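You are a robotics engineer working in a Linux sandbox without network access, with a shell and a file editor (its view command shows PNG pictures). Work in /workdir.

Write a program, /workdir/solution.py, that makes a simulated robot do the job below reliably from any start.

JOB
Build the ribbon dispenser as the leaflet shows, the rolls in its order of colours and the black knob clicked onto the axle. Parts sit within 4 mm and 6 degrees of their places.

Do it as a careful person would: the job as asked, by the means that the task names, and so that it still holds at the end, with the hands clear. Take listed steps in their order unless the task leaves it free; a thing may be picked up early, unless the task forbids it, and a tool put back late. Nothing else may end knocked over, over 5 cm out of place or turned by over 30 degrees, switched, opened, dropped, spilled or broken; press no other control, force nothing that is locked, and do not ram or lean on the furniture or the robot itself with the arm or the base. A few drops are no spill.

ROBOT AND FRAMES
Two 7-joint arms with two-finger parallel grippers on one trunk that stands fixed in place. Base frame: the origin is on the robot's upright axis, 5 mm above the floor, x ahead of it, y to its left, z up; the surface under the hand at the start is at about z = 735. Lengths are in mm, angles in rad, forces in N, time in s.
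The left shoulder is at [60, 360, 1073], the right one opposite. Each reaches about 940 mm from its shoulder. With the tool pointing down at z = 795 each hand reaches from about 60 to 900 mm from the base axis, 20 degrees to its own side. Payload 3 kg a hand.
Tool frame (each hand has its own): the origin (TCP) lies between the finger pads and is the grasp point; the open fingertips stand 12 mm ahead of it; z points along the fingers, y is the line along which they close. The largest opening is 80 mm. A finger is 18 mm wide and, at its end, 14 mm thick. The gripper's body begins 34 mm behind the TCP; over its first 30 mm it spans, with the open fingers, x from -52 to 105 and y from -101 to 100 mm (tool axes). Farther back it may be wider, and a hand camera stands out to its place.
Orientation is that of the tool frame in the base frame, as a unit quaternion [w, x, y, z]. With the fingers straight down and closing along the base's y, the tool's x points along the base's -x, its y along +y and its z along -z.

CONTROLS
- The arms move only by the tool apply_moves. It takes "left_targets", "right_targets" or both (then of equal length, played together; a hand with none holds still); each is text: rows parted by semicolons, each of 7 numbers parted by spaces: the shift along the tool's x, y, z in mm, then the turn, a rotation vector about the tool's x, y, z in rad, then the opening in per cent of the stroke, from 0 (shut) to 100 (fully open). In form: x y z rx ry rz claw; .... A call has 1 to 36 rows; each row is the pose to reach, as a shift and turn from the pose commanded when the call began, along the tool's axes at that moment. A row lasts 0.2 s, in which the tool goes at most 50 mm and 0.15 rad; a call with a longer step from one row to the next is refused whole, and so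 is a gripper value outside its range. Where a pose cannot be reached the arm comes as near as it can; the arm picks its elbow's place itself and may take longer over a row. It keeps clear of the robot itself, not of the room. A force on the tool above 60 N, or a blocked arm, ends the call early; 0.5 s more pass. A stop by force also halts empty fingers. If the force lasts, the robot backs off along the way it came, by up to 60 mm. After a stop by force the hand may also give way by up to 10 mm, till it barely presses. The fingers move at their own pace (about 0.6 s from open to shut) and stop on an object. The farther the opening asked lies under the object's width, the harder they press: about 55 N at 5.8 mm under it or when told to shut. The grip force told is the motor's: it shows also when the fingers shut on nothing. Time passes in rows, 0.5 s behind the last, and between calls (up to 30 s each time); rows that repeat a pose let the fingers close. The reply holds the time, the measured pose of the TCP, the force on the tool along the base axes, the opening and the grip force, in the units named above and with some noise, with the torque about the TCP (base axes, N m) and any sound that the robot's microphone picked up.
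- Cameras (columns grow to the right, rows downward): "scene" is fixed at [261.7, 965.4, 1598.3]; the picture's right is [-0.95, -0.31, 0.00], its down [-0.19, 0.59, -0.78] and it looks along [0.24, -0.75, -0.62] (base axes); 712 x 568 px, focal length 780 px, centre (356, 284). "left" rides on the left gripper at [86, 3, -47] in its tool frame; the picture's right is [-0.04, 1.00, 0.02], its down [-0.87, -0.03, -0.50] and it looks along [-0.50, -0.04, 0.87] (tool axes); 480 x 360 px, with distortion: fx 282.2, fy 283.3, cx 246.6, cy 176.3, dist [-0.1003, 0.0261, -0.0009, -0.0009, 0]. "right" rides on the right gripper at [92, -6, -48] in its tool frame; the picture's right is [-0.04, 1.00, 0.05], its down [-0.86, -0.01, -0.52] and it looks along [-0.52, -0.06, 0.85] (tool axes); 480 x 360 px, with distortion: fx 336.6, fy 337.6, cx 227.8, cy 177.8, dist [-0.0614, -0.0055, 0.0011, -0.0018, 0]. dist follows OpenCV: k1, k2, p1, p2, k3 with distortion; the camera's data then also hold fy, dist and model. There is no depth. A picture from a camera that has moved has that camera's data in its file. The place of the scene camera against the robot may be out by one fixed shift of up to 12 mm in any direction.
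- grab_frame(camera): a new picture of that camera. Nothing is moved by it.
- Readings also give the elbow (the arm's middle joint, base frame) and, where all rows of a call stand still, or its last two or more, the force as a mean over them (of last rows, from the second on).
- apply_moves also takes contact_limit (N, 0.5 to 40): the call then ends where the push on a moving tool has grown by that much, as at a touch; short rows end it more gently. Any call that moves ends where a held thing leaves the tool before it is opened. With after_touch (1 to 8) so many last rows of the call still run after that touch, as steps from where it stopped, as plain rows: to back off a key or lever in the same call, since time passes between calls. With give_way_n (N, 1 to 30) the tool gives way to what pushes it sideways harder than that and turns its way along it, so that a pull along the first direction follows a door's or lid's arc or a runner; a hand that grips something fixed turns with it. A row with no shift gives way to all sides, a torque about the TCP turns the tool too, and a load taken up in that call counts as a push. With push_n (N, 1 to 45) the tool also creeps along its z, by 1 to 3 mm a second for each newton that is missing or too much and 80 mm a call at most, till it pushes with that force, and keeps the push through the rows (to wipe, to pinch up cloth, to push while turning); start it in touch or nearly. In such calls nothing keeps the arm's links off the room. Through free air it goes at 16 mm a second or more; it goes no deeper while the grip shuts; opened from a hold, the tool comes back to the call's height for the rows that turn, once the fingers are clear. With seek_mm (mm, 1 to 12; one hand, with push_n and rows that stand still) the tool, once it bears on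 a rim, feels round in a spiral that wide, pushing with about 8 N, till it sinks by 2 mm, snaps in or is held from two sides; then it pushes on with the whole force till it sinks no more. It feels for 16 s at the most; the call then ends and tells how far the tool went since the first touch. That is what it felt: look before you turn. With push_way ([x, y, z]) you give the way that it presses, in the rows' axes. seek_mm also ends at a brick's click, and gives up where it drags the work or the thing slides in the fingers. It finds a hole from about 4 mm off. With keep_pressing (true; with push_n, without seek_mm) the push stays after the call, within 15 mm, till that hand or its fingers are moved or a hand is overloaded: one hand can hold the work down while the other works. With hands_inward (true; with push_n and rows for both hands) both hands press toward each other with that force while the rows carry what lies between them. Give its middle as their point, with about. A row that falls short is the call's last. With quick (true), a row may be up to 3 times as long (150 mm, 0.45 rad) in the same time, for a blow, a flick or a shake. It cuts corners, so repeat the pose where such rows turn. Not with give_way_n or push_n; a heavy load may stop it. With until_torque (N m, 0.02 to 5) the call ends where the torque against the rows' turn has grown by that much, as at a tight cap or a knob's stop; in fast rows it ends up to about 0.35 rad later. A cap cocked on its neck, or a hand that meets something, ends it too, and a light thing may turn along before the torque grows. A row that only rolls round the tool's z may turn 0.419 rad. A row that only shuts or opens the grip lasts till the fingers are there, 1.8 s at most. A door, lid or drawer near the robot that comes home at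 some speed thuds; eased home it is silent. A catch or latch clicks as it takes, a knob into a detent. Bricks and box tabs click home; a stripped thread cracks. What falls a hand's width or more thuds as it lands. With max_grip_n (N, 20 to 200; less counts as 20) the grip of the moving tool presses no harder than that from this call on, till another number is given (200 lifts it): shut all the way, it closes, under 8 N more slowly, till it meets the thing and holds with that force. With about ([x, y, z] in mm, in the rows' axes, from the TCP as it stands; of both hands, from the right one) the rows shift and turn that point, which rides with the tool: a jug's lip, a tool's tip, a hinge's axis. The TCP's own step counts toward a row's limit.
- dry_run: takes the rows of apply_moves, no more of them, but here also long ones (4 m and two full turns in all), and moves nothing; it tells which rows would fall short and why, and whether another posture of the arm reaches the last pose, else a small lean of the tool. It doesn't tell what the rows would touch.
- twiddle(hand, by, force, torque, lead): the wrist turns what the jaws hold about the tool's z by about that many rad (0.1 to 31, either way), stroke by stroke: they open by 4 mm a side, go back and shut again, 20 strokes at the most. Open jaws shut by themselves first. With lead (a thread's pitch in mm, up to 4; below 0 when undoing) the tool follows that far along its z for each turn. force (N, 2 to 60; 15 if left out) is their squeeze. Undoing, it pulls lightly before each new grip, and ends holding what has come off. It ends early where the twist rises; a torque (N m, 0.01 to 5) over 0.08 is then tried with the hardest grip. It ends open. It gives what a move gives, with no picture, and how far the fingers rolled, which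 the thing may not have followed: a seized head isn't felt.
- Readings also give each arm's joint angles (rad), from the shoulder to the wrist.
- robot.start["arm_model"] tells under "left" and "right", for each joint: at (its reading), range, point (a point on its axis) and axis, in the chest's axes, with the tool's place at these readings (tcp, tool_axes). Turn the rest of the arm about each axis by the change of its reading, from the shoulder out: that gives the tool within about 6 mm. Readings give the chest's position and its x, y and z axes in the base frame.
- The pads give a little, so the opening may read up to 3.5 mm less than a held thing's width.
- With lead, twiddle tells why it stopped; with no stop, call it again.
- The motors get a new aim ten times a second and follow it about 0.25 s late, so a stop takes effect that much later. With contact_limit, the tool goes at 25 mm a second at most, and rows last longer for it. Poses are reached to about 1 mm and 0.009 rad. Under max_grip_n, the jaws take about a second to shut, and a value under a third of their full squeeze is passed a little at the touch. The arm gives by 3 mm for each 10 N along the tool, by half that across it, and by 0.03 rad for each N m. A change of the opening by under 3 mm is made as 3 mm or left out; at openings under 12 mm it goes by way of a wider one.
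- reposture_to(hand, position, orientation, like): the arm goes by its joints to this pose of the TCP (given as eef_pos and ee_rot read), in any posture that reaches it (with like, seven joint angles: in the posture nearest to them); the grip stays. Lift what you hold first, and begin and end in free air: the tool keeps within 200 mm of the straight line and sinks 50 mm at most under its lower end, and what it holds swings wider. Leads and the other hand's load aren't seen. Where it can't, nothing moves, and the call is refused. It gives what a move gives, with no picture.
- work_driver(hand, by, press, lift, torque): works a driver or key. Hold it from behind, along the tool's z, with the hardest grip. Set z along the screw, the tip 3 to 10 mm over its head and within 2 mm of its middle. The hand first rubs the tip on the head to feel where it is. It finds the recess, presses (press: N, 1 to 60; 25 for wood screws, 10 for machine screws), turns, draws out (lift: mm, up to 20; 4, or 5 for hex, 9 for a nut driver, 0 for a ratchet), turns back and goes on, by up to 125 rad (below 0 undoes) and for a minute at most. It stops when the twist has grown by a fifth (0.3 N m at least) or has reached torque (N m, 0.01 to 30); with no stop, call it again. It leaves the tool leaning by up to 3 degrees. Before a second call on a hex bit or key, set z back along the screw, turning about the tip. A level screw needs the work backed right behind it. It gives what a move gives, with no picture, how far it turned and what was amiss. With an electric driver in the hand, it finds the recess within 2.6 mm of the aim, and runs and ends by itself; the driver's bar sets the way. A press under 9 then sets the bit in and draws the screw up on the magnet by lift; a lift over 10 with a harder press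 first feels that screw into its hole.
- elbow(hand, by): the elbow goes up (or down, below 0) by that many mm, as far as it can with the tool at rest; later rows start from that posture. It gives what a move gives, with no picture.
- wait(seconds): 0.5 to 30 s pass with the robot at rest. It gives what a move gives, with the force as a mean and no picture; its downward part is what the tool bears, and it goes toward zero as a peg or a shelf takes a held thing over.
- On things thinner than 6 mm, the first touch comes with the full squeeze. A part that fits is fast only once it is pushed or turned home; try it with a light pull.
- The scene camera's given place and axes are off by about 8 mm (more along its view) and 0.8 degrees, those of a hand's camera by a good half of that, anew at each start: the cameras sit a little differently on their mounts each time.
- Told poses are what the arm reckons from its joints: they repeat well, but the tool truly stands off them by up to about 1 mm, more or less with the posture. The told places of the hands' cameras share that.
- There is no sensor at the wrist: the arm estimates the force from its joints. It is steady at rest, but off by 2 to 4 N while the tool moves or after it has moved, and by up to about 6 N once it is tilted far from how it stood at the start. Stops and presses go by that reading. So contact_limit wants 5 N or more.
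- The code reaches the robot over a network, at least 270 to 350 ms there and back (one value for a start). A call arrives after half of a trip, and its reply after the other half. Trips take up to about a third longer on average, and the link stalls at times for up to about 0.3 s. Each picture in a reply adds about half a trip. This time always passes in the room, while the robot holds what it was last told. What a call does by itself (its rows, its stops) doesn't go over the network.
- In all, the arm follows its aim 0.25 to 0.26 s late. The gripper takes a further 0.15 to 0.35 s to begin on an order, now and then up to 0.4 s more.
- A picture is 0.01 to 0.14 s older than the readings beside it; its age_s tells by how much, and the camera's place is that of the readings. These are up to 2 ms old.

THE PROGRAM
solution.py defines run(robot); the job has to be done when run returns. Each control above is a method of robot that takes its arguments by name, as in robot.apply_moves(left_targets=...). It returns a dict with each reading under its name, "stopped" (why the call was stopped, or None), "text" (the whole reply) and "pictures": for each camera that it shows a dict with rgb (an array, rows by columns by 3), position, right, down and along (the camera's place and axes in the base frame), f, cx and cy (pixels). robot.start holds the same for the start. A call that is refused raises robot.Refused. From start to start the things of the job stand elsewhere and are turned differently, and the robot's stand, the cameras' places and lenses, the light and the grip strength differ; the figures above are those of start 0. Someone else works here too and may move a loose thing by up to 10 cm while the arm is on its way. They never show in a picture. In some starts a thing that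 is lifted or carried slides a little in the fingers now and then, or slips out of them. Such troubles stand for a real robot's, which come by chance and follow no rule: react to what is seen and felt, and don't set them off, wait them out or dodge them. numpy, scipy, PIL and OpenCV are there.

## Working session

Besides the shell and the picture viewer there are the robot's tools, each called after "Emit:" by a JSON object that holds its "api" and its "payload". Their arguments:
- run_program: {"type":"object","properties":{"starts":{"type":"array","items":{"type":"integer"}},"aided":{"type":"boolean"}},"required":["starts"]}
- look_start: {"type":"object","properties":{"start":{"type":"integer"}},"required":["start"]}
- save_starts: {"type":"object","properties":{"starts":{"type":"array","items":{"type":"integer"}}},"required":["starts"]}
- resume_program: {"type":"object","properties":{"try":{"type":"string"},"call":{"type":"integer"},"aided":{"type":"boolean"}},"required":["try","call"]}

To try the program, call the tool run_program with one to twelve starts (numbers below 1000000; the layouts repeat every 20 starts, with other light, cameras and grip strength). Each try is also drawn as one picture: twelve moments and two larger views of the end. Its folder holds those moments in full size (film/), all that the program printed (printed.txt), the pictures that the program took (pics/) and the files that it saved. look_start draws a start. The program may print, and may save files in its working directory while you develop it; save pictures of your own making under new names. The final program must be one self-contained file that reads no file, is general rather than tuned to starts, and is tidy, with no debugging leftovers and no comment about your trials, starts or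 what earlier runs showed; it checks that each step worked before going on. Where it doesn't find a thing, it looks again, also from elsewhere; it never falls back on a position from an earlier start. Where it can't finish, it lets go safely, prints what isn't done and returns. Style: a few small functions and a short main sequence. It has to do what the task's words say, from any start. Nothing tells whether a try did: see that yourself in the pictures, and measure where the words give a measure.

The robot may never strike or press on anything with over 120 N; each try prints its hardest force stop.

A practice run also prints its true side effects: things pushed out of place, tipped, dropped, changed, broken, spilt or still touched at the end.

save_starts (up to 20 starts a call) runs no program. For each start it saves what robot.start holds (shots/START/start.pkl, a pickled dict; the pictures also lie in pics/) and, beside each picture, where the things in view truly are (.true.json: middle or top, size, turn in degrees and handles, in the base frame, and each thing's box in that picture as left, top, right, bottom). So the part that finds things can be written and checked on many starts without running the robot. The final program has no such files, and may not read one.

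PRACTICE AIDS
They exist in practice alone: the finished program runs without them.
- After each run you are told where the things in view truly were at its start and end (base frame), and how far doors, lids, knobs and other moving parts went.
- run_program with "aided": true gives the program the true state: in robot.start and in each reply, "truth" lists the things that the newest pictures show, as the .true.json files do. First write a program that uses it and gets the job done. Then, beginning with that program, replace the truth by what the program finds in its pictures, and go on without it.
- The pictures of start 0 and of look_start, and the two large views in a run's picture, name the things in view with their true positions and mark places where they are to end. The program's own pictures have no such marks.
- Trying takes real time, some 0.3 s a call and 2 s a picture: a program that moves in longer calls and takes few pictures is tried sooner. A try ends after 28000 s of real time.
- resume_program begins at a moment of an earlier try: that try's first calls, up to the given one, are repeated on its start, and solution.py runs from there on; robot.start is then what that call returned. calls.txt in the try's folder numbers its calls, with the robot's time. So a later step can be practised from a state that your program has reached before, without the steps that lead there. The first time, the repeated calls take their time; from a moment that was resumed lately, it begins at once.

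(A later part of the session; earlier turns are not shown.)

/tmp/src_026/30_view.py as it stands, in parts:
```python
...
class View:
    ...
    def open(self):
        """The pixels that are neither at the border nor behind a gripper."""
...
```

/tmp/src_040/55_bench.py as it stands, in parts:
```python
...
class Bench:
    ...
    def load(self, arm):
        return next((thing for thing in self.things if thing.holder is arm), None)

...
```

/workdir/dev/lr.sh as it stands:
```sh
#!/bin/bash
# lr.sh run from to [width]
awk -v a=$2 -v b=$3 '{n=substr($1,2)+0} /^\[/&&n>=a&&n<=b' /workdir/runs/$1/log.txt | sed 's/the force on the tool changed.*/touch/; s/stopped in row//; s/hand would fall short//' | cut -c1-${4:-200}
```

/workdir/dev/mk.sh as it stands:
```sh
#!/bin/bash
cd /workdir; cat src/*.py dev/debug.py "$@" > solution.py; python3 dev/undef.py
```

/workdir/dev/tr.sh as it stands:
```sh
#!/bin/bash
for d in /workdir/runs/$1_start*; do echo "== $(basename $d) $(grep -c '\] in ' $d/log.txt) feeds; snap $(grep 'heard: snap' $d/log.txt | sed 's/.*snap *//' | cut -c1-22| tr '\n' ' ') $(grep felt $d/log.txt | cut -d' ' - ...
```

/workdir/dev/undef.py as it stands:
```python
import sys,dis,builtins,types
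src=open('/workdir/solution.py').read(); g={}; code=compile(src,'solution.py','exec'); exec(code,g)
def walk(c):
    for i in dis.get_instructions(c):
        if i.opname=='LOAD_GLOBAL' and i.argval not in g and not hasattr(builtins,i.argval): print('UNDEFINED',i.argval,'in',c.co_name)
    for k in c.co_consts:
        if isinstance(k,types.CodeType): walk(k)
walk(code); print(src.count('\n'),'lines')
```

View /tmp/s.png

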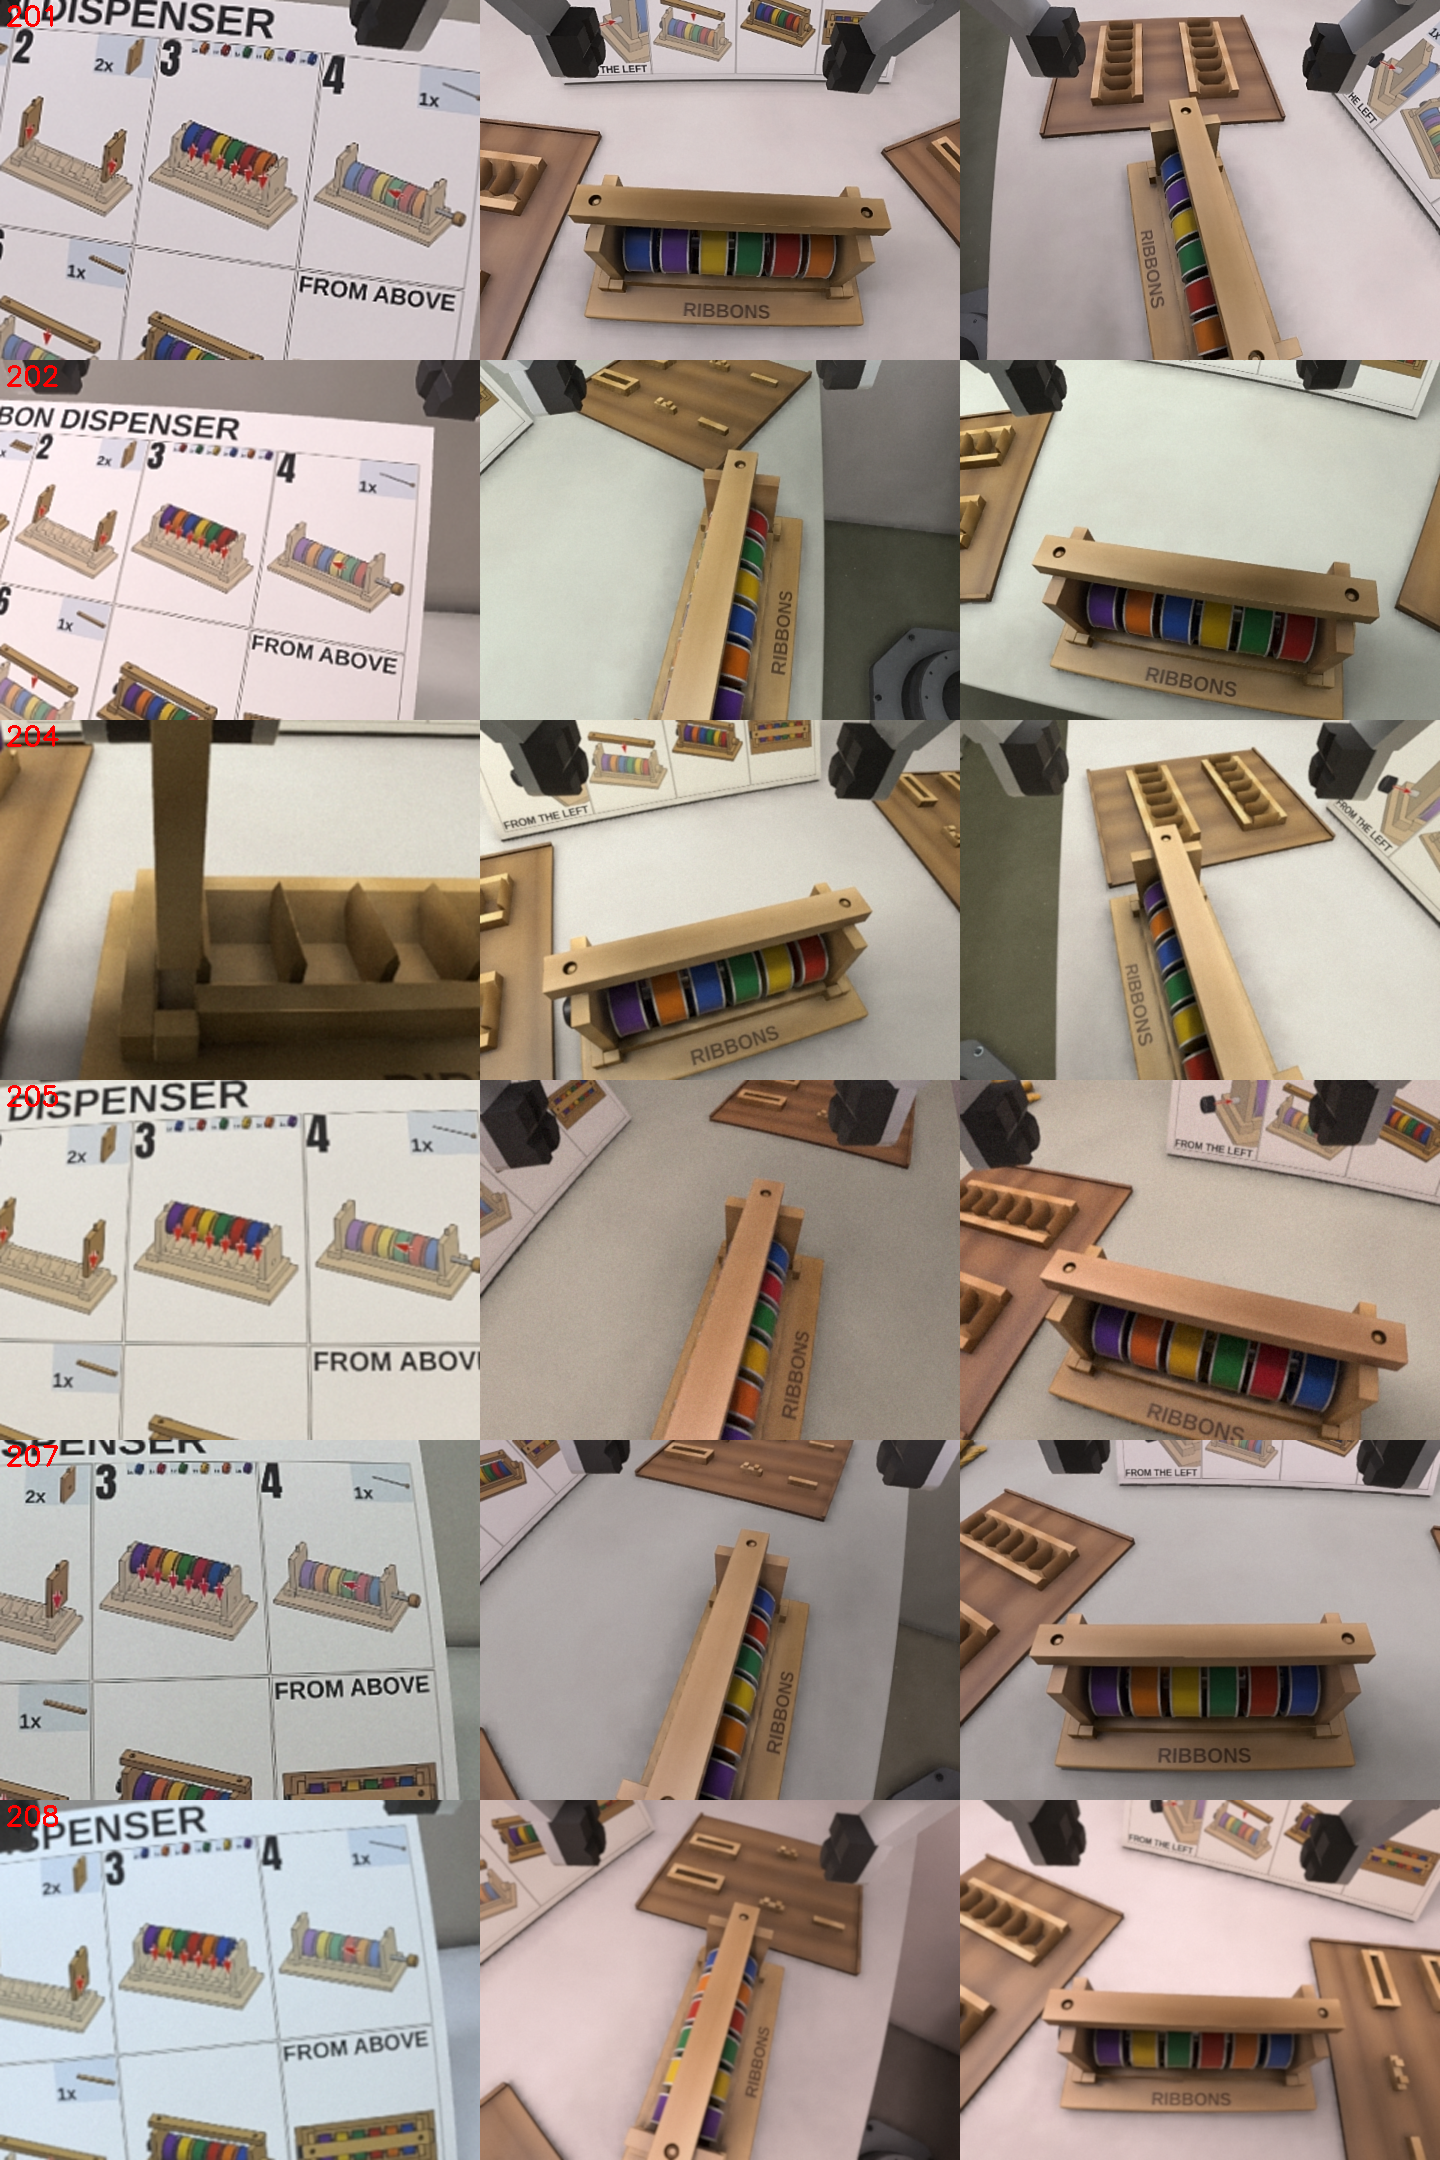

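```bash
cd /workdir && python3 - <<'E'
import glob,json,numpy as np
d='runs/041_start205'
calls=[l.split() for l in open(d+'/calls.txt')]
g=[c for c in calls if c[-1]=='grab_frame']
fs=[f for f in sorted(glob.glob(d+'/pics/*.png')) if '/000_' not in f]
for c,f in zip(g,fs):
    if 490<int(c[0])<620:
        j=json.load(open(f[:-4]+'.json')); print(c[0],c[1],f.split('/')[-1],np.round(j['position']),np.round(j['along'],1))
E
sed -n '555,640p' runs/041_start201/calls.txt | awk '{printf "%s:%s:%s ",$1,$2,substr($4,1,4)}'
```

```text
495 982.4 547_right.png [ 704. -104.  922.] [-0.5  0.2 -0.9]
504 1002.8 556_right.png [583. -37. 929.] [ 0.5 -0.2 -0.9]
507 1006.6 559_right.png [ 591. -113.  928.] [ 0.4  0.3 -0.9]
510 1010.3 562_right.png [ 661. -145.  929.] [-0.   0.5 -0.9]
514 1020.0 567_right.png [ 788. -149.  883.] [-0.7  0.4 -0.6]
523 1035.5 576_right.png [ 667. -266.  878.] [-0.2  0.8 -0.6]
525 1041.4 578_right.png [ 668. -269.  787.] [-0.2  0.8 -0.6]
528 1045.8 581_left.png [450.  47. 882.] [ 0.9 -0.3 -0.4]
531 1050.8 584_left.png [617.  -3. 985.] [ 0.1  0.  -1. ]
534 1060.0 587_left.png [557. 337. 907.] [ 0.2 -0.8 -0.6]
537 1064.3 590_left.png [557. 337. 907.] [ 0.2 -0.8 -0.6]
538 1064.8 591_right.png [ 661. -243.  785.] [-0.2  0.8 -0.6]
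542 1072.6 596_left.png [557. 337. 907.] [ 0.2 -0.8 -0.6]
543 1073.0 597_right.png [ 660. -226.  788.] [-0.2  0.8 -0.6]
554 1092.8 608_left.png [601. 247. 920.] [-0.  -0.6 -0.8]
557 1097.2 611_left.png [508. 184. 919.] [ 0.6 -0.2 -0.8]
560 1100.6 614_left.png [513. 113. 920.] [ 0.5  0.3 -0.8]
568 1118.8 622_right.png [ 661. -233.  877.] [-0.2  0.8 -0.6]
570 1124.7 624_right.png [ 662. -236.  786.] [-0.2  0.8 -0.6]
573 1128.9 628_left.png [445.  79. 883.] [ 0.9 -0.3 -0.4]
576 1133.8 631_left.png [613.  31. 985.] [ 0.1  0.  -1. ]
581 1144.7 636_right.png [ 663. -237.  870.] [-0.2  0.8 -0.5]
584 1150.8 639_left.png [463.  76. 921.] [ 0.9 -0.3 -0.2]
587 1156.7 642_left.png [ 614.   32. 1036.] [ 0.1  0.  -1. ]
591 1170.0 646_right.png [ 663. -240.  777.] [-0.2  0.8 -0.5]
594 1174.2 649_left.png [447.  80. 882.] [ 0.9 -0.3 -0.4]
597 1179.1 652_left.png [613.  31. 984.] [ 0.1  0.  -1. ]
600 1188.1 655_left.png [550. 371. 907.] [ 0.2 -0.8 -0.6]
603 1192.7 659_left.png [550. 371. 907.] [ 0.2 -0.8 -0.6]
604 1193.2 660_right.png [ 658. -211.  777.] [-0.2  0.9 -0.5]
609 1209.5 665_left.png [550. 371. 907.] [ 0.2 -0.8 -0.6]
610 1210.0 666_right.png [629. -58. 775.] [-0.2  0.9 -0.5]
617 1224.9 673_left.png [550. 371. 907.] [ 0.2 -0.8 -0.6]
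618 1225.5 674_right.png [630. -60. 778.] [-0.2  0.8 -0.5]
555:1183.3:appl 556:1184.8:appl 557:1185.1:grab 558:1190.2:appl 559:1192.3:appl 560:1193.9:appl 561:1195.6:appl 562:1201.1:appl 563:1203.3:appl 564:1205.2:repo 565:1205.6:dry_ 566:1210.4:appl 567:1210.8:grab 568:1211.4:dry_ 569:1214.9:appl 570:1215.2:grab 571:1215.8:dry_ 572:1218.9:appl 573:1219.2:grab 574:1222.2:dry_ 575:1226.9:appl 576:1228.4:appl 577:1228.7:grab 578:1234.5:appl 579:1236.4:repo 580:1236.7:dry_ 581:1240.0:appl 582:1240.3:grab 583:1243.1:appl 584:1245.6:appl 585:1247.4:appl 586:1249.1:appl 587:1250.9:appl 588:1251.3:dry_ 589:1255.4:appl 590:1255.7:grab 591:1260.4:appl 592:1260.8:grab 593:1261.3:dry_ 594:1264.7:appl 595:1265.1:grab 596:1267.5:dry_ 597:1271.2:appl 598:1275.7:appl 599:1277.5:appl 600:1278.6:appl 601:1281.6:appl 602:1282.0:grab 603:1282.5:grab 604:1285.4:appl 605:1286.6:appl 606:1287.9:appl 607:1289.2:appl 608:1290.4:appl 609:1291.7:appl 610:1292.9:appl 611:1294.2:appl 612:1295.4:appl 613:1296.7:appl 614:1298.1:appl 615:1299.5:appl 616:1301.2:appl 617:1303.3:appl 618:1308.0:appl 619:1311.9:repo 620:1312.3:dry_ 621:1315.2:appl 622:1315.5:grab 623:1316.1:dry_ 624:1320.0:appl 625:1320.3:grab 626:1325.8:appl 627:1327.6:repo 628:1328.0:dry_ 629:1331.0:appl 630:1331.3:grab 631:1331.9:dry_ 632:1334.7:appl 633:1335.1:grab 634:1335.7:dry_ 635:1339.1:appl 636:1339.5:grab 637:1345.8:dry_ 638:1350.3:appl 639:1352.6:appl 640:1353.0:grab 
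```

```bash
cd /workdir && cp solution.py /tmp/final_041.py && dev/mk.sh
```

```text
2065 lines
```

Emit:
{"api": "run_program", "payload": {"starts": [201,204,135,136,137,138], "aided": true}}

```text
start 201: the program ran to its end; ended at 1456 s after 682 calls; force stops 0; side effects: none; picture: runs/042_start201/film.png
truly, at the start (base frame, mm): ribbon dispenser base middle [622.0, -62.0, 745.0], turned -94.0 degrees; ribbon roll middle [572.0, 289.0, 762.0], turned -6.0 degrees; ribbon roll middle [673.0, 205.0, 762.0], turned -6.0 degrees; ribbon roll middle [678.0, 254.0, 762.0], turned -6.0 degrees; ribbon roll middle [568.0, 240.0, 762.0], turned -6.0 degrees; ribbon roll middle [668.0, 156.0, 762.0], turned -6.0 degrees; ribbon roll middle [563.0, 191.0, 762.0], turned -6.0 degrees; wooden cheek middle [713.0, -307.0, 776.0], turned 116.0 degrees; wooden cheek middle [749.0, -354.0, 776.0], turned 116.0 degrees; steel axle middle [639.0, -359.0, 748.0], turned -176.0 degrees; wooden rail middle [570.0, -438.0, 747.0], turned 115.0 degrees; black end knob middle [584.0, -241.0, 739.0], turned -9.0 degrees; parts board middle [618.0, 223.0, 743.0], turned -96.0 degrees; parts board middle [665.0, -363.0, 741.0], turned -64.0 degrees; yellow t-shirt middle [813.0, 553.0, 763.0], its own corners (two of the hem, then the upper outer ends) [[891.0, 563.0, 733.0], [820.0, 550.0, 732.0], [756.0, 647.0, 732.0], [873.0, 480.0, 732.0]], the middle of its top edge [727.0, 569.0, 736.0], 20% lying open
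truly, at the end (base frame, mm): ribbon dispenser base middle [605.0, -35.0, 745.0], turned -90.0 degrees; ribbon roll middle [612.0, 27.0, 766.0], turned 0.0 degrees; ribbon roll middle [612.0, 2.0, 766.0], turned 0.0 degrees; ribbon roll middle [612.0, -23.0, 766.0], turned 0.0 degrees; ribbon roll middle [612.0, -48.0, 766.0], turned 0.0 degrees; ribbon roll middle [612.0, -71.0, 766.0], turned 0.0 degrees; ribbon roll middle [612.0, -97.0, 766.0], turned 0.0 degrees; wooden cheek middle [612.0, 46.0, 780.0], turned -90.0 degrees; wooden cheek middle [613.0, -115.0, 780.0], turned 90.0 degrees; steel axle middle [612.0, -36.0, 765.0], turned -180.0 degrees; wooden rail middle [613.0, -34.0, 814.0], turned -90.0 degrees; black end knob middle [612.0, 60.0, 765.0], turned 0.0 degrees; parts board middle [618.0, 223.0, 743.0], turned -96.0 degrees; parts board middle [665.0, -363.0, 741.0], turned -64.0 degrees
The ribbon dispenser is built.

start 204: the program ran to its end; ended at 1440 s after 688 calls; force stops 0; side effects: none; picture: runs/042_start204/film.png
truly, at the start (base frame, mm): ribbon dispenser base middle [724.0, -75.0, 763.0], turned -33.0 degrees; ribbon roll middle [802.0, 123.0, 780.0], turned 90.0 degrees; ribbon roll middle [691.0, 239.0, 780.0], turned 163.0 degrees; ribbon roll middle [798.0, 219.0, 780.0], turned -178.0 degrees; ribbon roll middle [693.0, 191.0, 780.0], turned 167.0 degrees; ribbon roll middle [800.0, 171.0, 780.0], turned 141.0 degrees; ribbon roll middle [695.0, 143.0, 780.0], turned 117.0 degrees; wooden cheek middle [870.0, -396.0, 793.0], turned 83.0 degrees; wooden cheek middle [861.0, -469.0, 793.0], turned 83.0 degrees; steel axle middle [783.0, -425.0, 762.0], turned 81.0 degrees; wooden rail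 middle [646.0, -315.0, 755.0], turned -92.0 degrees; black end knob middle [796.0, -509.0, 763.0], turned -79.0 degrees; parts board middle [744.0, 181.0, 761.0], turned -88.0 degrees; parts board middle [786.0, -432.0, 758.0], turned -97.0 degrees
truly, at the end (base frame, mm): ribbon dispenser base middle [666.0, -56.0, 763.0], turned -89.0 degrees; ribbon roll middle [673.0, 3.0, 783.0], turned -179.0 degrees; ribbon roll middle [673.0, -21.0, 783.0], turned 1.0 degrees; ribbon roll middle [674.0, -45.0, 783.0], turned 1.0 degrees; ribbon roll middle [674.0, -69.0, 783.0], turned 1.0 degrees; ribbon roll middle [674.0, -93.0, 783.0], turned 1.0 degrees; ribbon roll middle [674.0, -117.0, 783.0], turned 1.0 degrees; wooden cheek middle [673.0, 23.0, 797.0], turned 91.0 degrees; wooden cheek middle [675.0, -135.0, 797.0], turned 91.0 degrees; steel axle middle [674.0, -57.0, 782.0], turned -179.0 degrees; wooden rail middle [674.0, -55.0, 831.0], turned -90.0 degrees; black end knob middle [673.0, 37.0, 782.0], turned -179.0 degrees
The ribbon dispenser is built.

start 135: the program ran to its end; ended at 1387 s after 652 calls; force stops 0; side effects: none; picture: runs/042_start135/film.png
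truly, at the start (base frame, mm): ribbon dispenser base middle [657.0, -37.0, 763.0], turned -77.0 degrees; ribbon roll middle [640.0, 272.0, 780.0], turned 166.0 degrees; ribbon roll middle [629.0, 224.0, 780.0], turned 166.0 degrees; ribbon roll middle [553.0, 368.0, 780.0], turned 166.0 degrees; ribbon roll middle [541.0, 321.0, 780.0], turned 166.0 degrees; ribbon roll middle [652.0, 319.0, 780.0], turned -14.0 degrees; ribbon roll middle [530.0, 273.0, 780.0], turned -14.0 degrees; wooden cheek middle [689.0, -253.0, 794.0], turned 98.0 degrees; wooden cheek middle [698.0, -327.0, 794.0], turned 97.0 degrees; steel axle middle [597.0, -316.0, 767.0], turned -172.0 degrees; wooden rail middle [483.0, -227.0, 765.0], turned 108.0 degrees; black end knob middle [662.0, -454.0, 757.0], turned 121.0 degrees; parts board middle [588.0, 297.0, 761.0], turned -104.0 degrees; parts board middle [616.0, -310.0, 758.0], turned -82.0 degrees; folded blue t-shirt middle [553.0, 704.0, 780.0], turned -87.0 degrees; yellow t-shirt middle [813.0, 592.0, 781.0], its own corners (two of the hem, then the upper outer ends) [[892.0, 599.0, 751.0], [820.0, 589.0, 750.0], [761.0, 689.0, 750.0], [870.0, 517.0, 750.0]], the middle of its top edge [729.0, 612.0, 754.0], 20% lying open
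truly, at the end (base frame, mm): ribbon dispenser base middle [604.0, -7.0, 763.0], turned -90.0 degrees; ribbon roll middle [612.0, 53.0, 784.0], turned 0.0 degrees; ribbon roll middle [612.0, 30.0, 784.0], turned 0.0 degrees; ribbon roll middle [612.0, 5.0, 783.0], turned 0.0 degrees; ribbon roll middle [612.0, -19.0, 784.0], turned 0.0 degrees; ribbon roll middle [612.0, -44.0, 784.0], turned 0.0 degrees; ribbon roll middle [612.0, -68.0, 784.0], turned 180.0 degrees; wooden cheek middle [613.0, 74.0, 797.0], turned 90.0 degrees; wooden cheek middle [612.0, -86.0, 797.0], turned 90.0 degrees; steel axle middle [612.0, -8.0, 783.0], turned 180.0 degrees; wooden rail middle [612.0, -7.0, 831.0], turned 89.0 degrees; black end knob middle [613.0, 88.0, 783.0], turned 180.0 degrees; parts board middle [589.0, 296.0, 761.0], turned -104.0 degrees; parts board middle [616.0, -310.0, 758.0], turned -82.0 degrees
The ribbon dispenser is built.

start 136: the program ran to its end; ended at 1486 s after 689 calls; force stops 0; side effects: none; picture: runs/042_start136/film.png
truly, at the start (base frame, mm): ribbon dispenser base middle [599.0, -78.0, 745.0], turned 27.0 degrees; ribbon roll middle [703.0, 95.0, 762.0], turned -167.0 degrees; ribbon roll middle [580.0, 202.0, 762.0], turned -145.0 degrees; ribbon roll middle [593.0, 105.0, 762.0], turned -173.0 degrees; ribbon roll middle [690.0, 192.0, 762.0], turned -169.0 degrees; ribbon roll middle [587.0, 153.0, 762.0], turned -174.0 degrees; ribbon roll middle [697.0, 143.0, 762.0], turned -168.0 degrees; wooden cheek middle [644.0, -419.0, 775.0], turned 61.0 degrees; wooden cheek middle [636.0, -467.0, 775.0], turned 74.0 degrees; steel axle middle [537.0, -413.0, 744.0], turned -57.0 degrees; wooden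 rail middle [445.0, -452.0, 749.0], turned 58.0 degrees; black end knob middle [753.0, -363.0, 739.0], turned 118.0 degrees; parts board middle [639.0, 148.0, 743.0], turned -83.0 degrees; parts board middle [567.0, -417.0, 740.0], turned -106.0 degrees; leaflet middle [918.0, -56.0, 863.0], turned -81.0 degrees
truly, at the end (base frame, mm): ribbon dispenser base middle [526.0, -123.0, 745.0], turned -115.0 degrees; ribbon roll middle [558.0, -70.0, 765.0], turned -25.0 degrees; ribbon roll middle [548.0, -93.0, 765.0], turned -25.0 degrees; ribbon roll middle [538.0, -114.0, 765.0], turned -25.0 degrees; ribbon roll middle [528.0, -137.0, 765.0], turned 155.0 degrees; ribbon roll middle [517.0, -158.0, 765.0], turned -25.0 degrees; ribbon roll middle [507.0, -181.0, 765.0], turned 155.0 degrees; wooden cheek middle [567.0, -53.0, 779.0], turned 65.0 degrees; wooden cheek middle [499.0, -198.0, 779.0], turned 65.0 degrees; steel axle middle [533.0, -127.0, 764.0], turned 155.0 degrees; wooden rail middle [533.0, -125.0, 813.0], turned 65.0 degrees; black end knob middle [573.0, -40.0, 764.0], turned 155.0 degrees; parts board middle [567.0, -417.0, 740.0], turned -106.0 degrees
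The ribbon dispenser is built.

start 137: the program ran to its end; ended at 1623 s after 818 calls; force stops 0; side effects: none; picture: runs/042_start137/film.png
truly, at the start (base frame, mm): ribbon dispenser base middle [670.0, -72.0, 746.0], turned 136.0 degrees; ribbon roll middle [660.0, 186.0, 763.0], turned 168.0 degrees; ribbon roll middle [666.0, 235.0, 763.0], turned 170.0 degrees; ribbon roll middle [567.0, 322.0, 763.0], turned 176.0 degrees; ribbon roll middle [672.0, 284.0, 763.0], turned 169.0 degrees; ribbon roll middle [555.0, 224.0, 763.0], turned 140.0 degrees; ribbon roll middle [561.0, 273.0, 763.0], turned 144.0 degrees; wooden cheek middle [737.0, -315.0, 777.0], turned 74.0 degrees; wooden cheek middle [717.0, -388.0, 777.0], turned -105.0 degrees; steel axle middle [619.0, -350.0, 749.0], turned 172.0 degrees; wooden rail middle [538.0, -299.0, 749.0], turned -132.0 degrees; black end knob middle [645.0, -419.0, 745.0], turned -85.0 degrees; parts board middle [611.0, 254.0, 744.0], turned -97.0 degrees; parts board middle [647.0, -339.0, 741.0], turned -106.0 degrees
truly, at the end (base frame, mm): ribbon dispenser base middle [636.0, -31.0, 746.0], turned -85.0 degrees; ribbon roll middle [638.0, 31.0, 767.0], turned 5.0 degrees; ribbon roll middle [641.0, 6.0, 767.0], turned 5.0 degrees; ribbon roll middle [643.0, -19.0, 766.0], turned 5.0 degrees; ribbon roll middle [645.0, -43.0, 766.0], turned 5.0 degrees; ribbon roll middle [647.0, -66.0, 766.0], turned 5.0 degrees; ribbon roll middle [650.0, -92.0, 767.0], turned 5.0 degrees; wooden cheek middle [637.0, 50.0, 780.0], turned 95.0 degrees; wooden cheek middle [651.0, -110.0, 780.0], turned -85.0 degrees; steel axle middle [644.0, -31.0, 766.0], turned -175.0 degrees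; wooden rail middle [538.0, -299.0, 749.0], turned -132.0 degrees; black end knob middle [631.0, 128.0, 742.0], turned -7.0 degrees; parts board middle [611.0, 254.0, 744.0], turned -97.0 degrees; parts board middle [647.0, -339.0, 741.0], turned -106.0 degrees
Trying again, as the base is not where it was seen.
Trying again, as the left cheek is not where it was seen.
Trying again, as the right arm stopped short (out of reach).
Trying again, as the right arm found no place to look from.
Trying again, as the right arm found no place to look from.
Trying again, as the right arm found no place to look from.
Trying again, as the right arm found no place to look from.
Trying again, as the right arm found no place to look from.
Not finished, as the right arm found no place to look from. Not in place: knob, rail.

start 138: the program ran to its end; ended at 966 s after 476 calls; force stops 0; side effects: none; picture: runs/042_start138/film.png
truly, at the start (base frame, mm): ribbon dispenser base middle [688.0, -116.0, 746.0], turned -15.0 degrees; ribbon roll middle [682.0, 254.0, 763.0], turned 155.0 degrees; ribbon roll middle [681.0, 151.0, 764.0], turned 146.0 degrees; ribbon roll middle [795.0, 227.0, 763.0], turned 179.0 degrees; ribbon roll middle [794.0, 124.0, 763.0], turned 140.0 degrees; ribbon roll middle [681.0, 202.0, 763.0], turned 146.0 degrees; ribbon roll middle [795.0, 175.0, 763.0], turned 174.0 degrees; wooden cheek middle [825.0, -397.0, 778.0], turned 85.0 degrees; wooden cheek middle [818.0, -476.0, 778.0], turned 85.0 degrees; steel axle middle [716.0, -441.0, 750.0], turned 175.0 degrees; wooden rail middle [604.0, -415.0, 747.0], turned 96.0 degrees; black end knob middle [811.0, -368.0, 745.0], turned 25.0 degrees; parts board middle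 [735.0, 189.0, 744.0], turned -91.0 degrees
truly, at the end (base frame, mm): ribbon dispenser base middle [653.0, -49.0, 746.0], turned -90.0 degrees; ribbon roll middle [682.0, 254.0, 763.0], turned 155.0 degrees; ribbon roll middle [681.0, 151.0, 764.0], turned 146.0 degrees; ribbon roll middle [795.0, 227.0, 763.0], turned 179.0 degrees; ribbon roll middle [794.0, 124.0, 763.0], turned 140.0 degrees; ribbon roll middle [681.0, 202.0, 763.0], turned 146.0 degrees; ribbon roll middle [795.0, 175.0, 763.0], turned 174.0 degrees; wooden cheek middle [135.0, 141.0, 51.0], turned -7.0 degrees; wooden cheek middle [818.0, -476.0, 778.0], turned 85.0 degrees; steel axle middle [716.0, -441.0, 750.0], turned 175.0 degrees; wooden rail middle [604.0, -415.0, 747.0], turned 96.0 degrees; black end knob middle [811.0, -368.0, 745.0], turned 25.0 degrees
Trying again, as the left cheek has slipped in the fingers.
Trying again, as no way was found to take the left cheek.
Trying again, as no way was found to take the left cheek.
Trying again, as no way was found to take the left cheek.
Trying again, as no way was found to take the left cheek.
Trying again, as no way was found to take the left cheek.
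Not finished, as no way was found to take the left cheek. Not in place: left cheek, right cheek, blue roll, red roll, yellow roll, orange roll, green roll, purple roll, axle, knob, rail.
```

```bash
cd /workdir; dev/tr.sh 042 110 | grep -E "==|leant"; grep -n "TROUBLE" runs/042_start137/log.txt | head -4 | cut -c1-100; n=$(grep "stopped short" runs/042_start137/log.txt | head -1 | sed -E 's/^\[([0-9]+).*/\1/'); dev/lr.sh 042_start137 $((n-25)) $((n+25)) 260 | grep -v follow | head -30
```

```text
== 042_start135 12 feeds; snap l[-1.2   9.   -1.1   0  felt 0.55
== 042_start136 12 feeds; snap l[14.9  24.3   0.1   0  felt 0.36
== 042_start137 12 feeds; snap  felt -0.05
== 042_start138 0 feeds; snap  felt -0.14
== 042_start201 12 feeds; snap l[-0.8  28.1  -1.1  -0  felt 0.02
== 042_start204 12 feeds; snap l[-2.4  12.6  -0.2   0  felt 1.09
26:[121 285s] TROUBLE the base is not where it was seen
43:[197 437s] TROUBLE the left cheek is not where it was seen
241:[713 1482s] TROUBLE the right arm stopped short (out of reach)
242:[732 1517s] TROUBLE the right arm found no place to look from
[689 1449s]    at [-20.8   1.4  -0.1   0.2  -0.5  -0.1]
[692 1452s] in [-3.   3.  -0.1  0.2 -0.4  0. ] base s0.76 e[-0.1 -1.7 -0.2]
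[693 1456s]    squeeze 1.50 [-2.1, 10.0, 1.2] [0.8, -11.2, -0.9] [-3.   3.2 -0.1  0.2 -0.2  0. ] 0
[694 1457s]    squeeze 3.00 [-2.7, 12.2, 1.5] [0.6, -12.7, -0.3] [-2.7  3.4 -0.1  0.1 -0.1  0. ] 0
[695 1458s]    squeeze 4.50 [-4.2, 15.8, 2.3] [1.0, -16.6, -0.5] [-2.7  3.4 -0.3  0.1 -0.  -0. ] 0
[696 1460s]    squeeze 6.00 [-4.4, 18.6, 2.1] [1.8, -17.9, -0.6] [-2.5  3.7 -0.3  0.  -0.   0.2] 0
[697 1461s]    squeeze 7.50 [-3.6, 21.6, 1.6] [2.4, -19.7, 0.3] [-1.6  4.   0.3  0.2  0.1  0.2] 0
[698 1462s]    squeeze 9.00 [-3.2, 21.8, 1.8] [2.4, -19.5, -0.5] [-0.6  4.5  0.3  0.2  0.1  0.2] 0
[699 1463s]    squeeze 10.50 [-1.5, 15.8, 1.7] [3.0, -18.3, 0.5] [ 3.9  3.7  1.1  0.2 -0.2  0.1] 0
[700 1465s]    squeeze 12.00 [-2.8, 20.2, 2.7] [2.5, -20.6, 0.3] [ 4.1  4.4  0.8  0.2 -0.   0.1] 0
[701 1466s]    squeeze 13.50 [-4.0, 23.3, 3.0] [2.8, -21.8, 0.5] [4.2 4.4 0.9 0.3 0.1 0.1] 0
[702 1467s]    squeeze 15.00 [-4.4, 26.3, 3.2] [2.4, -26.4, 0.5] [4.4 4.7 0.9 0.2 0.1 0.1] 0
[703 1468s]    squeeze 16.50 [-5.9, 29.5, 3.7] [3.0, -27.5, 0.0] [4.5 4.8 0.9 0.2 0.3 0.1] 0
[704 1470s]    squeeze 18.00 [-4.9, 30.6, 3.6] [3.6, -30.0, 1.1] [5.1 5.5 0.9 0.2 0.3 0.3] 0
[705 1471s]    squeeze 19.50 [-5.9, 33.6, 4.2] [4.0, -31.3, 1.2] [5.2 5.4 0.9 0.1 0.4 0.2] 0
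[706 1472s]    squeeze 21.00 [-6.9, 36.7, 4.6] [4.4, -35.3, 0.6] [5.3 5.5 0.9 0.2 0.5 0.2] 0
[707 1473s]    squeeze 22.50 [-7.5, 39.6, 4.8] [4.8, -37.9, 0.7] [5.9 6.4 0.7 0.1 0.5 0.2] 0
[708 1475s]    squeeze 24.00 [-8.2, 42.3, 5.1] [5.5, -40.6, 1.6] [6.2 6.8 0.7 0.2 0.6 0.3] 0
[709 1476s]    squeeze 25.50 [-8.8, 46.1, 5.8] [5.7, -43.8, 0.7] [6.1 7.1 1.  0.1 0.5 0.2] 0
[710 1477s]    squeeze 0 [-1.8, 0.0, 1.1] [1.8, -0.8, 0.8] [ 1.3  1.6  0.7 -0.  -0.8 -0.2] 0
[713 1482s] TROUBLE the right arm stopped short (out of reach)
[732 1517s] TROUBLE the right arm found no place to look from
```

```bash
cd /workdir && dev/lr.sh 042_start138 150 480 180 | grep -v "follow b" | head -60
```

```text
[156 350s] find left cheek s0.86 e[-1.  -0.8 -0.7] True 25 0.50 [ 824.  -397.8  771.9] [ 0.08  1.   -0.  ]
[156 350s] plan left cheek w10 r(824,-398,794 y-5 l-15 d635 r-47)>r(661,34,797 y-0 l-15 d596 r-86)
[159 360s]    follow left cheek s0.88 e[-1.6 -0.4 -0.5] 0.77 [ 0.4  0.6 -0.  -0.   0.  -0.1]
[159 360s] pick left cheek s0.88 e[-1.6 -0.4 -0.5] (0.67 0.09)
[166 375s]    move: {}  16 (right hand): the held thing left the tool; =measured r[-0.4   0.6   0.2  -0.06 -0.02 -0.07][660.  34. 874.]
[167 375s] TROUBLE the left cheek has slipped in the fingers
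[168 377s]    move: {} heard: thud, thud l[ 0.   -0.3  -1.1  -0.34  0.03 -0.15][ 410.  365. 1100.]
[180 394s] find base s0.92 e[-0.5 -1.  -0.7] True 25 0.60 [660.4 -50.  730.7] [-0. -1. -0.]
[191 418s] find left cheek s0.64 e[-164.   464.9  -24.8] False 25 0.00 [654.   -5.7 753.2] [-0.14 -0.   -0.99]
[200 436s] find left cheek s0.64 e[-164.4  399.   -24.6] False 150 0.00 [653.5 -82.4 753.6] [-0.15 -0.03 -0.99]
[226 482s] find left cheek s0.63 e[-166.5  489.1  -22.9] False 300 0.00 [651.1  18.5 755.9] [-0.11  0.13 -0.98]
[250 528s] find left cheek s0.72 e[ 103.  1038.3  -31.1] True 600 0.43 [924.3 566.5 746.2] [-0.18 -0.02 -0.98]
[259 549s] find left cheek s0.58 e[ 122.5 1041.3  -39.7] True 150 0.37 [936.8 569.3 738.5] [-0.01  0.05 -1.  ]
[268 564s] find left cheek s0.55 e[ 103.7 1030.7  -33.3] True 25 0.37 [926.2 551.9 743.9] [-0.13  0.06 -0.99]
[268 564s] TROUBLE no way was found to take the left cheek
[283 594s] find base s0.94 e[-0.7 -0.8 -0.4] True 25 0.63 [660.2 -49.8 731. ] [-0. -1.  0.]
[318 650s] find left cheek s0.58 e[ 113.9 1028.   -32.3] True 25 0.38 [927.3 554.8 745.8] [-0.    0.03 -1.  ]
[318 650s] TROUBLE no way was found to take the left cheek
[333 689s] find base s0.95 e[-0.5 -0.8 -0.5] True 25 0.63 [660.3 -49.8 730.9] [-0. -1. -0.]
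[344 711s] find left cheek s0.55 e[ 109.  1046.5  -35. ] True 25 0.38 [924.2 565.9 743.1] [-0.12  0.08 -0.99]
[344 711s] TROUBLE no way was found to take the left cheek
[359 740s] find base s0.95 e[-0.6 -0.8 -0.6] True 25 0.63 [660.3 -49.8 730.8] [-0. -1.  0.]
[394 794s] find left cheek s0.54 e[ 114.8 1026.1  -32.2] True 25 0.37 [928.3 553.  745.8] [-0.    0.02 -1.  ]
[394 794s] TROUBLE no way was found to take the left cheek
[409 832s] find base s0.95 e[-0.7 -0.9 -0.5] True 25 0.63 [660.2 -49.9 730.8] [-0. -1. -0.]
[420 854s] find left cheek s0.55 e[ 113.8 1028.3  -34.9] True 25 0.38 [927.2 555.1 743.6] [-0.07  0.09 -0.99]
[420 854s] TROUBLE no way was found to take the left cheek
[435 883s] find base s0.95 e[-0.6 -0.9 -0.4] True 25 0.63 [660.3 -49.9 730.9] [-0. -1.  0.]
[470 940s] find left cheek s0.54 e[ 113.  1026.3  -30.6] True 25 0.38 [926.2 552.9 747.4] [-0.   -0.02 -1.  ]
[470 940s] TROUBLE no way was found to take the left cheek
[476 966s] cpu 245.75
```

```bash
cd /workdir && dev/lr.sh 042_start137 660 692 170 | tail -14;  dev/lr.sh 042_start137 710 760 330 | head; sed -n '710,735p' runs/042_start137/calls.txt | awk '{printf "%s:%s:%s ",$1,$2,substr($4,1,4)}'; echo; tail -22 runs/042_start137/calls.txt | awk '{printf "%s:%s:%s ",$1,$2,substr($4,1,4)}'; ls runs/042_start137/film; grep checkpoint runs/042_start137/log.txt | tail -1
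```

```text
[665 1401s]    follow knob s0.87 e[ 0.9 -0.   0. ] 0.77 [ 0.3  0.1 -0.   0.   0.  -0.6]
[665 1401s] pick knob s0.87 e[ 0.9 -0.   0. ] (0.33 0.15)
[673 1417s] grip knob s0.87 e[ 0.1  0.9 -1.1] 20.20
[679 1427s]    follow base s0.80 e[ 1.  -0.5 -0.2] 0.70 [-0.5  1.2 -0.   0.   0.   0. ]
[679 1427s] sight base s0.80 e[ 1.  -0.5 -0.2] [-0.5  1.1 -0.   0.  -0.   0. ]
[679 1427s] grip knob s0.87 e[ 0.  -0.3 -1. ] 20.20
[683 1440s] backed [0.74 0.52 0.33]
[684 1441s]    at [-20.6  -0.2   0.1   0.    0.1   0. ]
[685 1444s]    move: {'contact_limit': 11}  9 (left hand): touch;  l[-2.2  -1.   -0.2   0.15 -0.34  0.12][634.  79. 771.]
[687 1444s]    follow base s0.75 e[-0.1 -1.4 -0.2] 0 [-66.2   0.6  -0.   -0.   -0.   -0.7]
[687 1444s] in [-8.3  1.7  0.2 -0.   0.6  0.4] base s0.75 e[-0.1 -1.4 -0.2]
[689 1449s]    at [-20.8   1.4  -0.1   0.2  -0.5  -0.1]
[692 1452s]    follow base s0.76 e[-0.1 -1.7 -0.2] 0 [-123.2   -2.1   -0.    -0.    -0.     1.2]
[692 1452s] in [-3.   3.  -0.1  0.2 -0.4  0. ] base s0.76 e[-0.1 -1.7 -0.2]
[710 1477s]    squeeze 0 [-1.8, 0.0, 1.1] [1.8, -0.8, 0.8] [ 1.3  1.6  0.7 -0.  -0.8 -0.2] 0
[713 1482s] TROUBLE the right arm stopped short (out of reach)
[732 1517s] TROUBLE the right arm found no place to look from
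[748 1536s] TROUBLE the right arm found no place to look from
710:1477.1:appl 711:1478.7:appl 712:1480.4:appl 713:1482.4:appl 714:1483.9:appl 715:1485.8:appl 716:1487.4:appl 717:1489.0:appl 718:1493.9:appl 719:1497.8:repo 720:1498.2:dry_ 721:1502.8:appl 722:1504.4:appl 723:1504.8:dry_ 724:1506.7:appl 725:1507.0:dry_ 726:1509.3:appl 727:1509.7:dry_ 728:1512.3:appl 729:1512.7:dry_ 730:1514.7:appl 731:1515.0:dry_ 732:1517.1:appl 733:1518.3:appl 734:1519.4:appl 735:1520.7:appl 
797:1594.8:appl 798:1595.9:appl 799:1597.1:appl 800:1598.2:appl 801:1598.6:dry_ 802:1600.0:appl 803:1600.4:dry_ 804:1602.2:appl 805:1602.6:dry_ 806:1604.9:appl 807:1605.2:dry_ 808:1607.8:appl 809:1608.2:dry_ 810:1610.2:appl 811:1610.6:dry_ 812:1612.6:appl 813:1613.8:appl 814:1614.9:appl 815:1616.2:appl 816:1617.2:appl 817:1620.5:appl 818:1622.8:repo 00_0s.png
01_32s.png
02_81s.png
03_155s.png
04_276s.png
05_385s.png
06_548s.png
07_766s.png
08_1003s.png
09_1236s.png
10_1444s.png
11_1623s.png
[620 1316s] checkpoint
```

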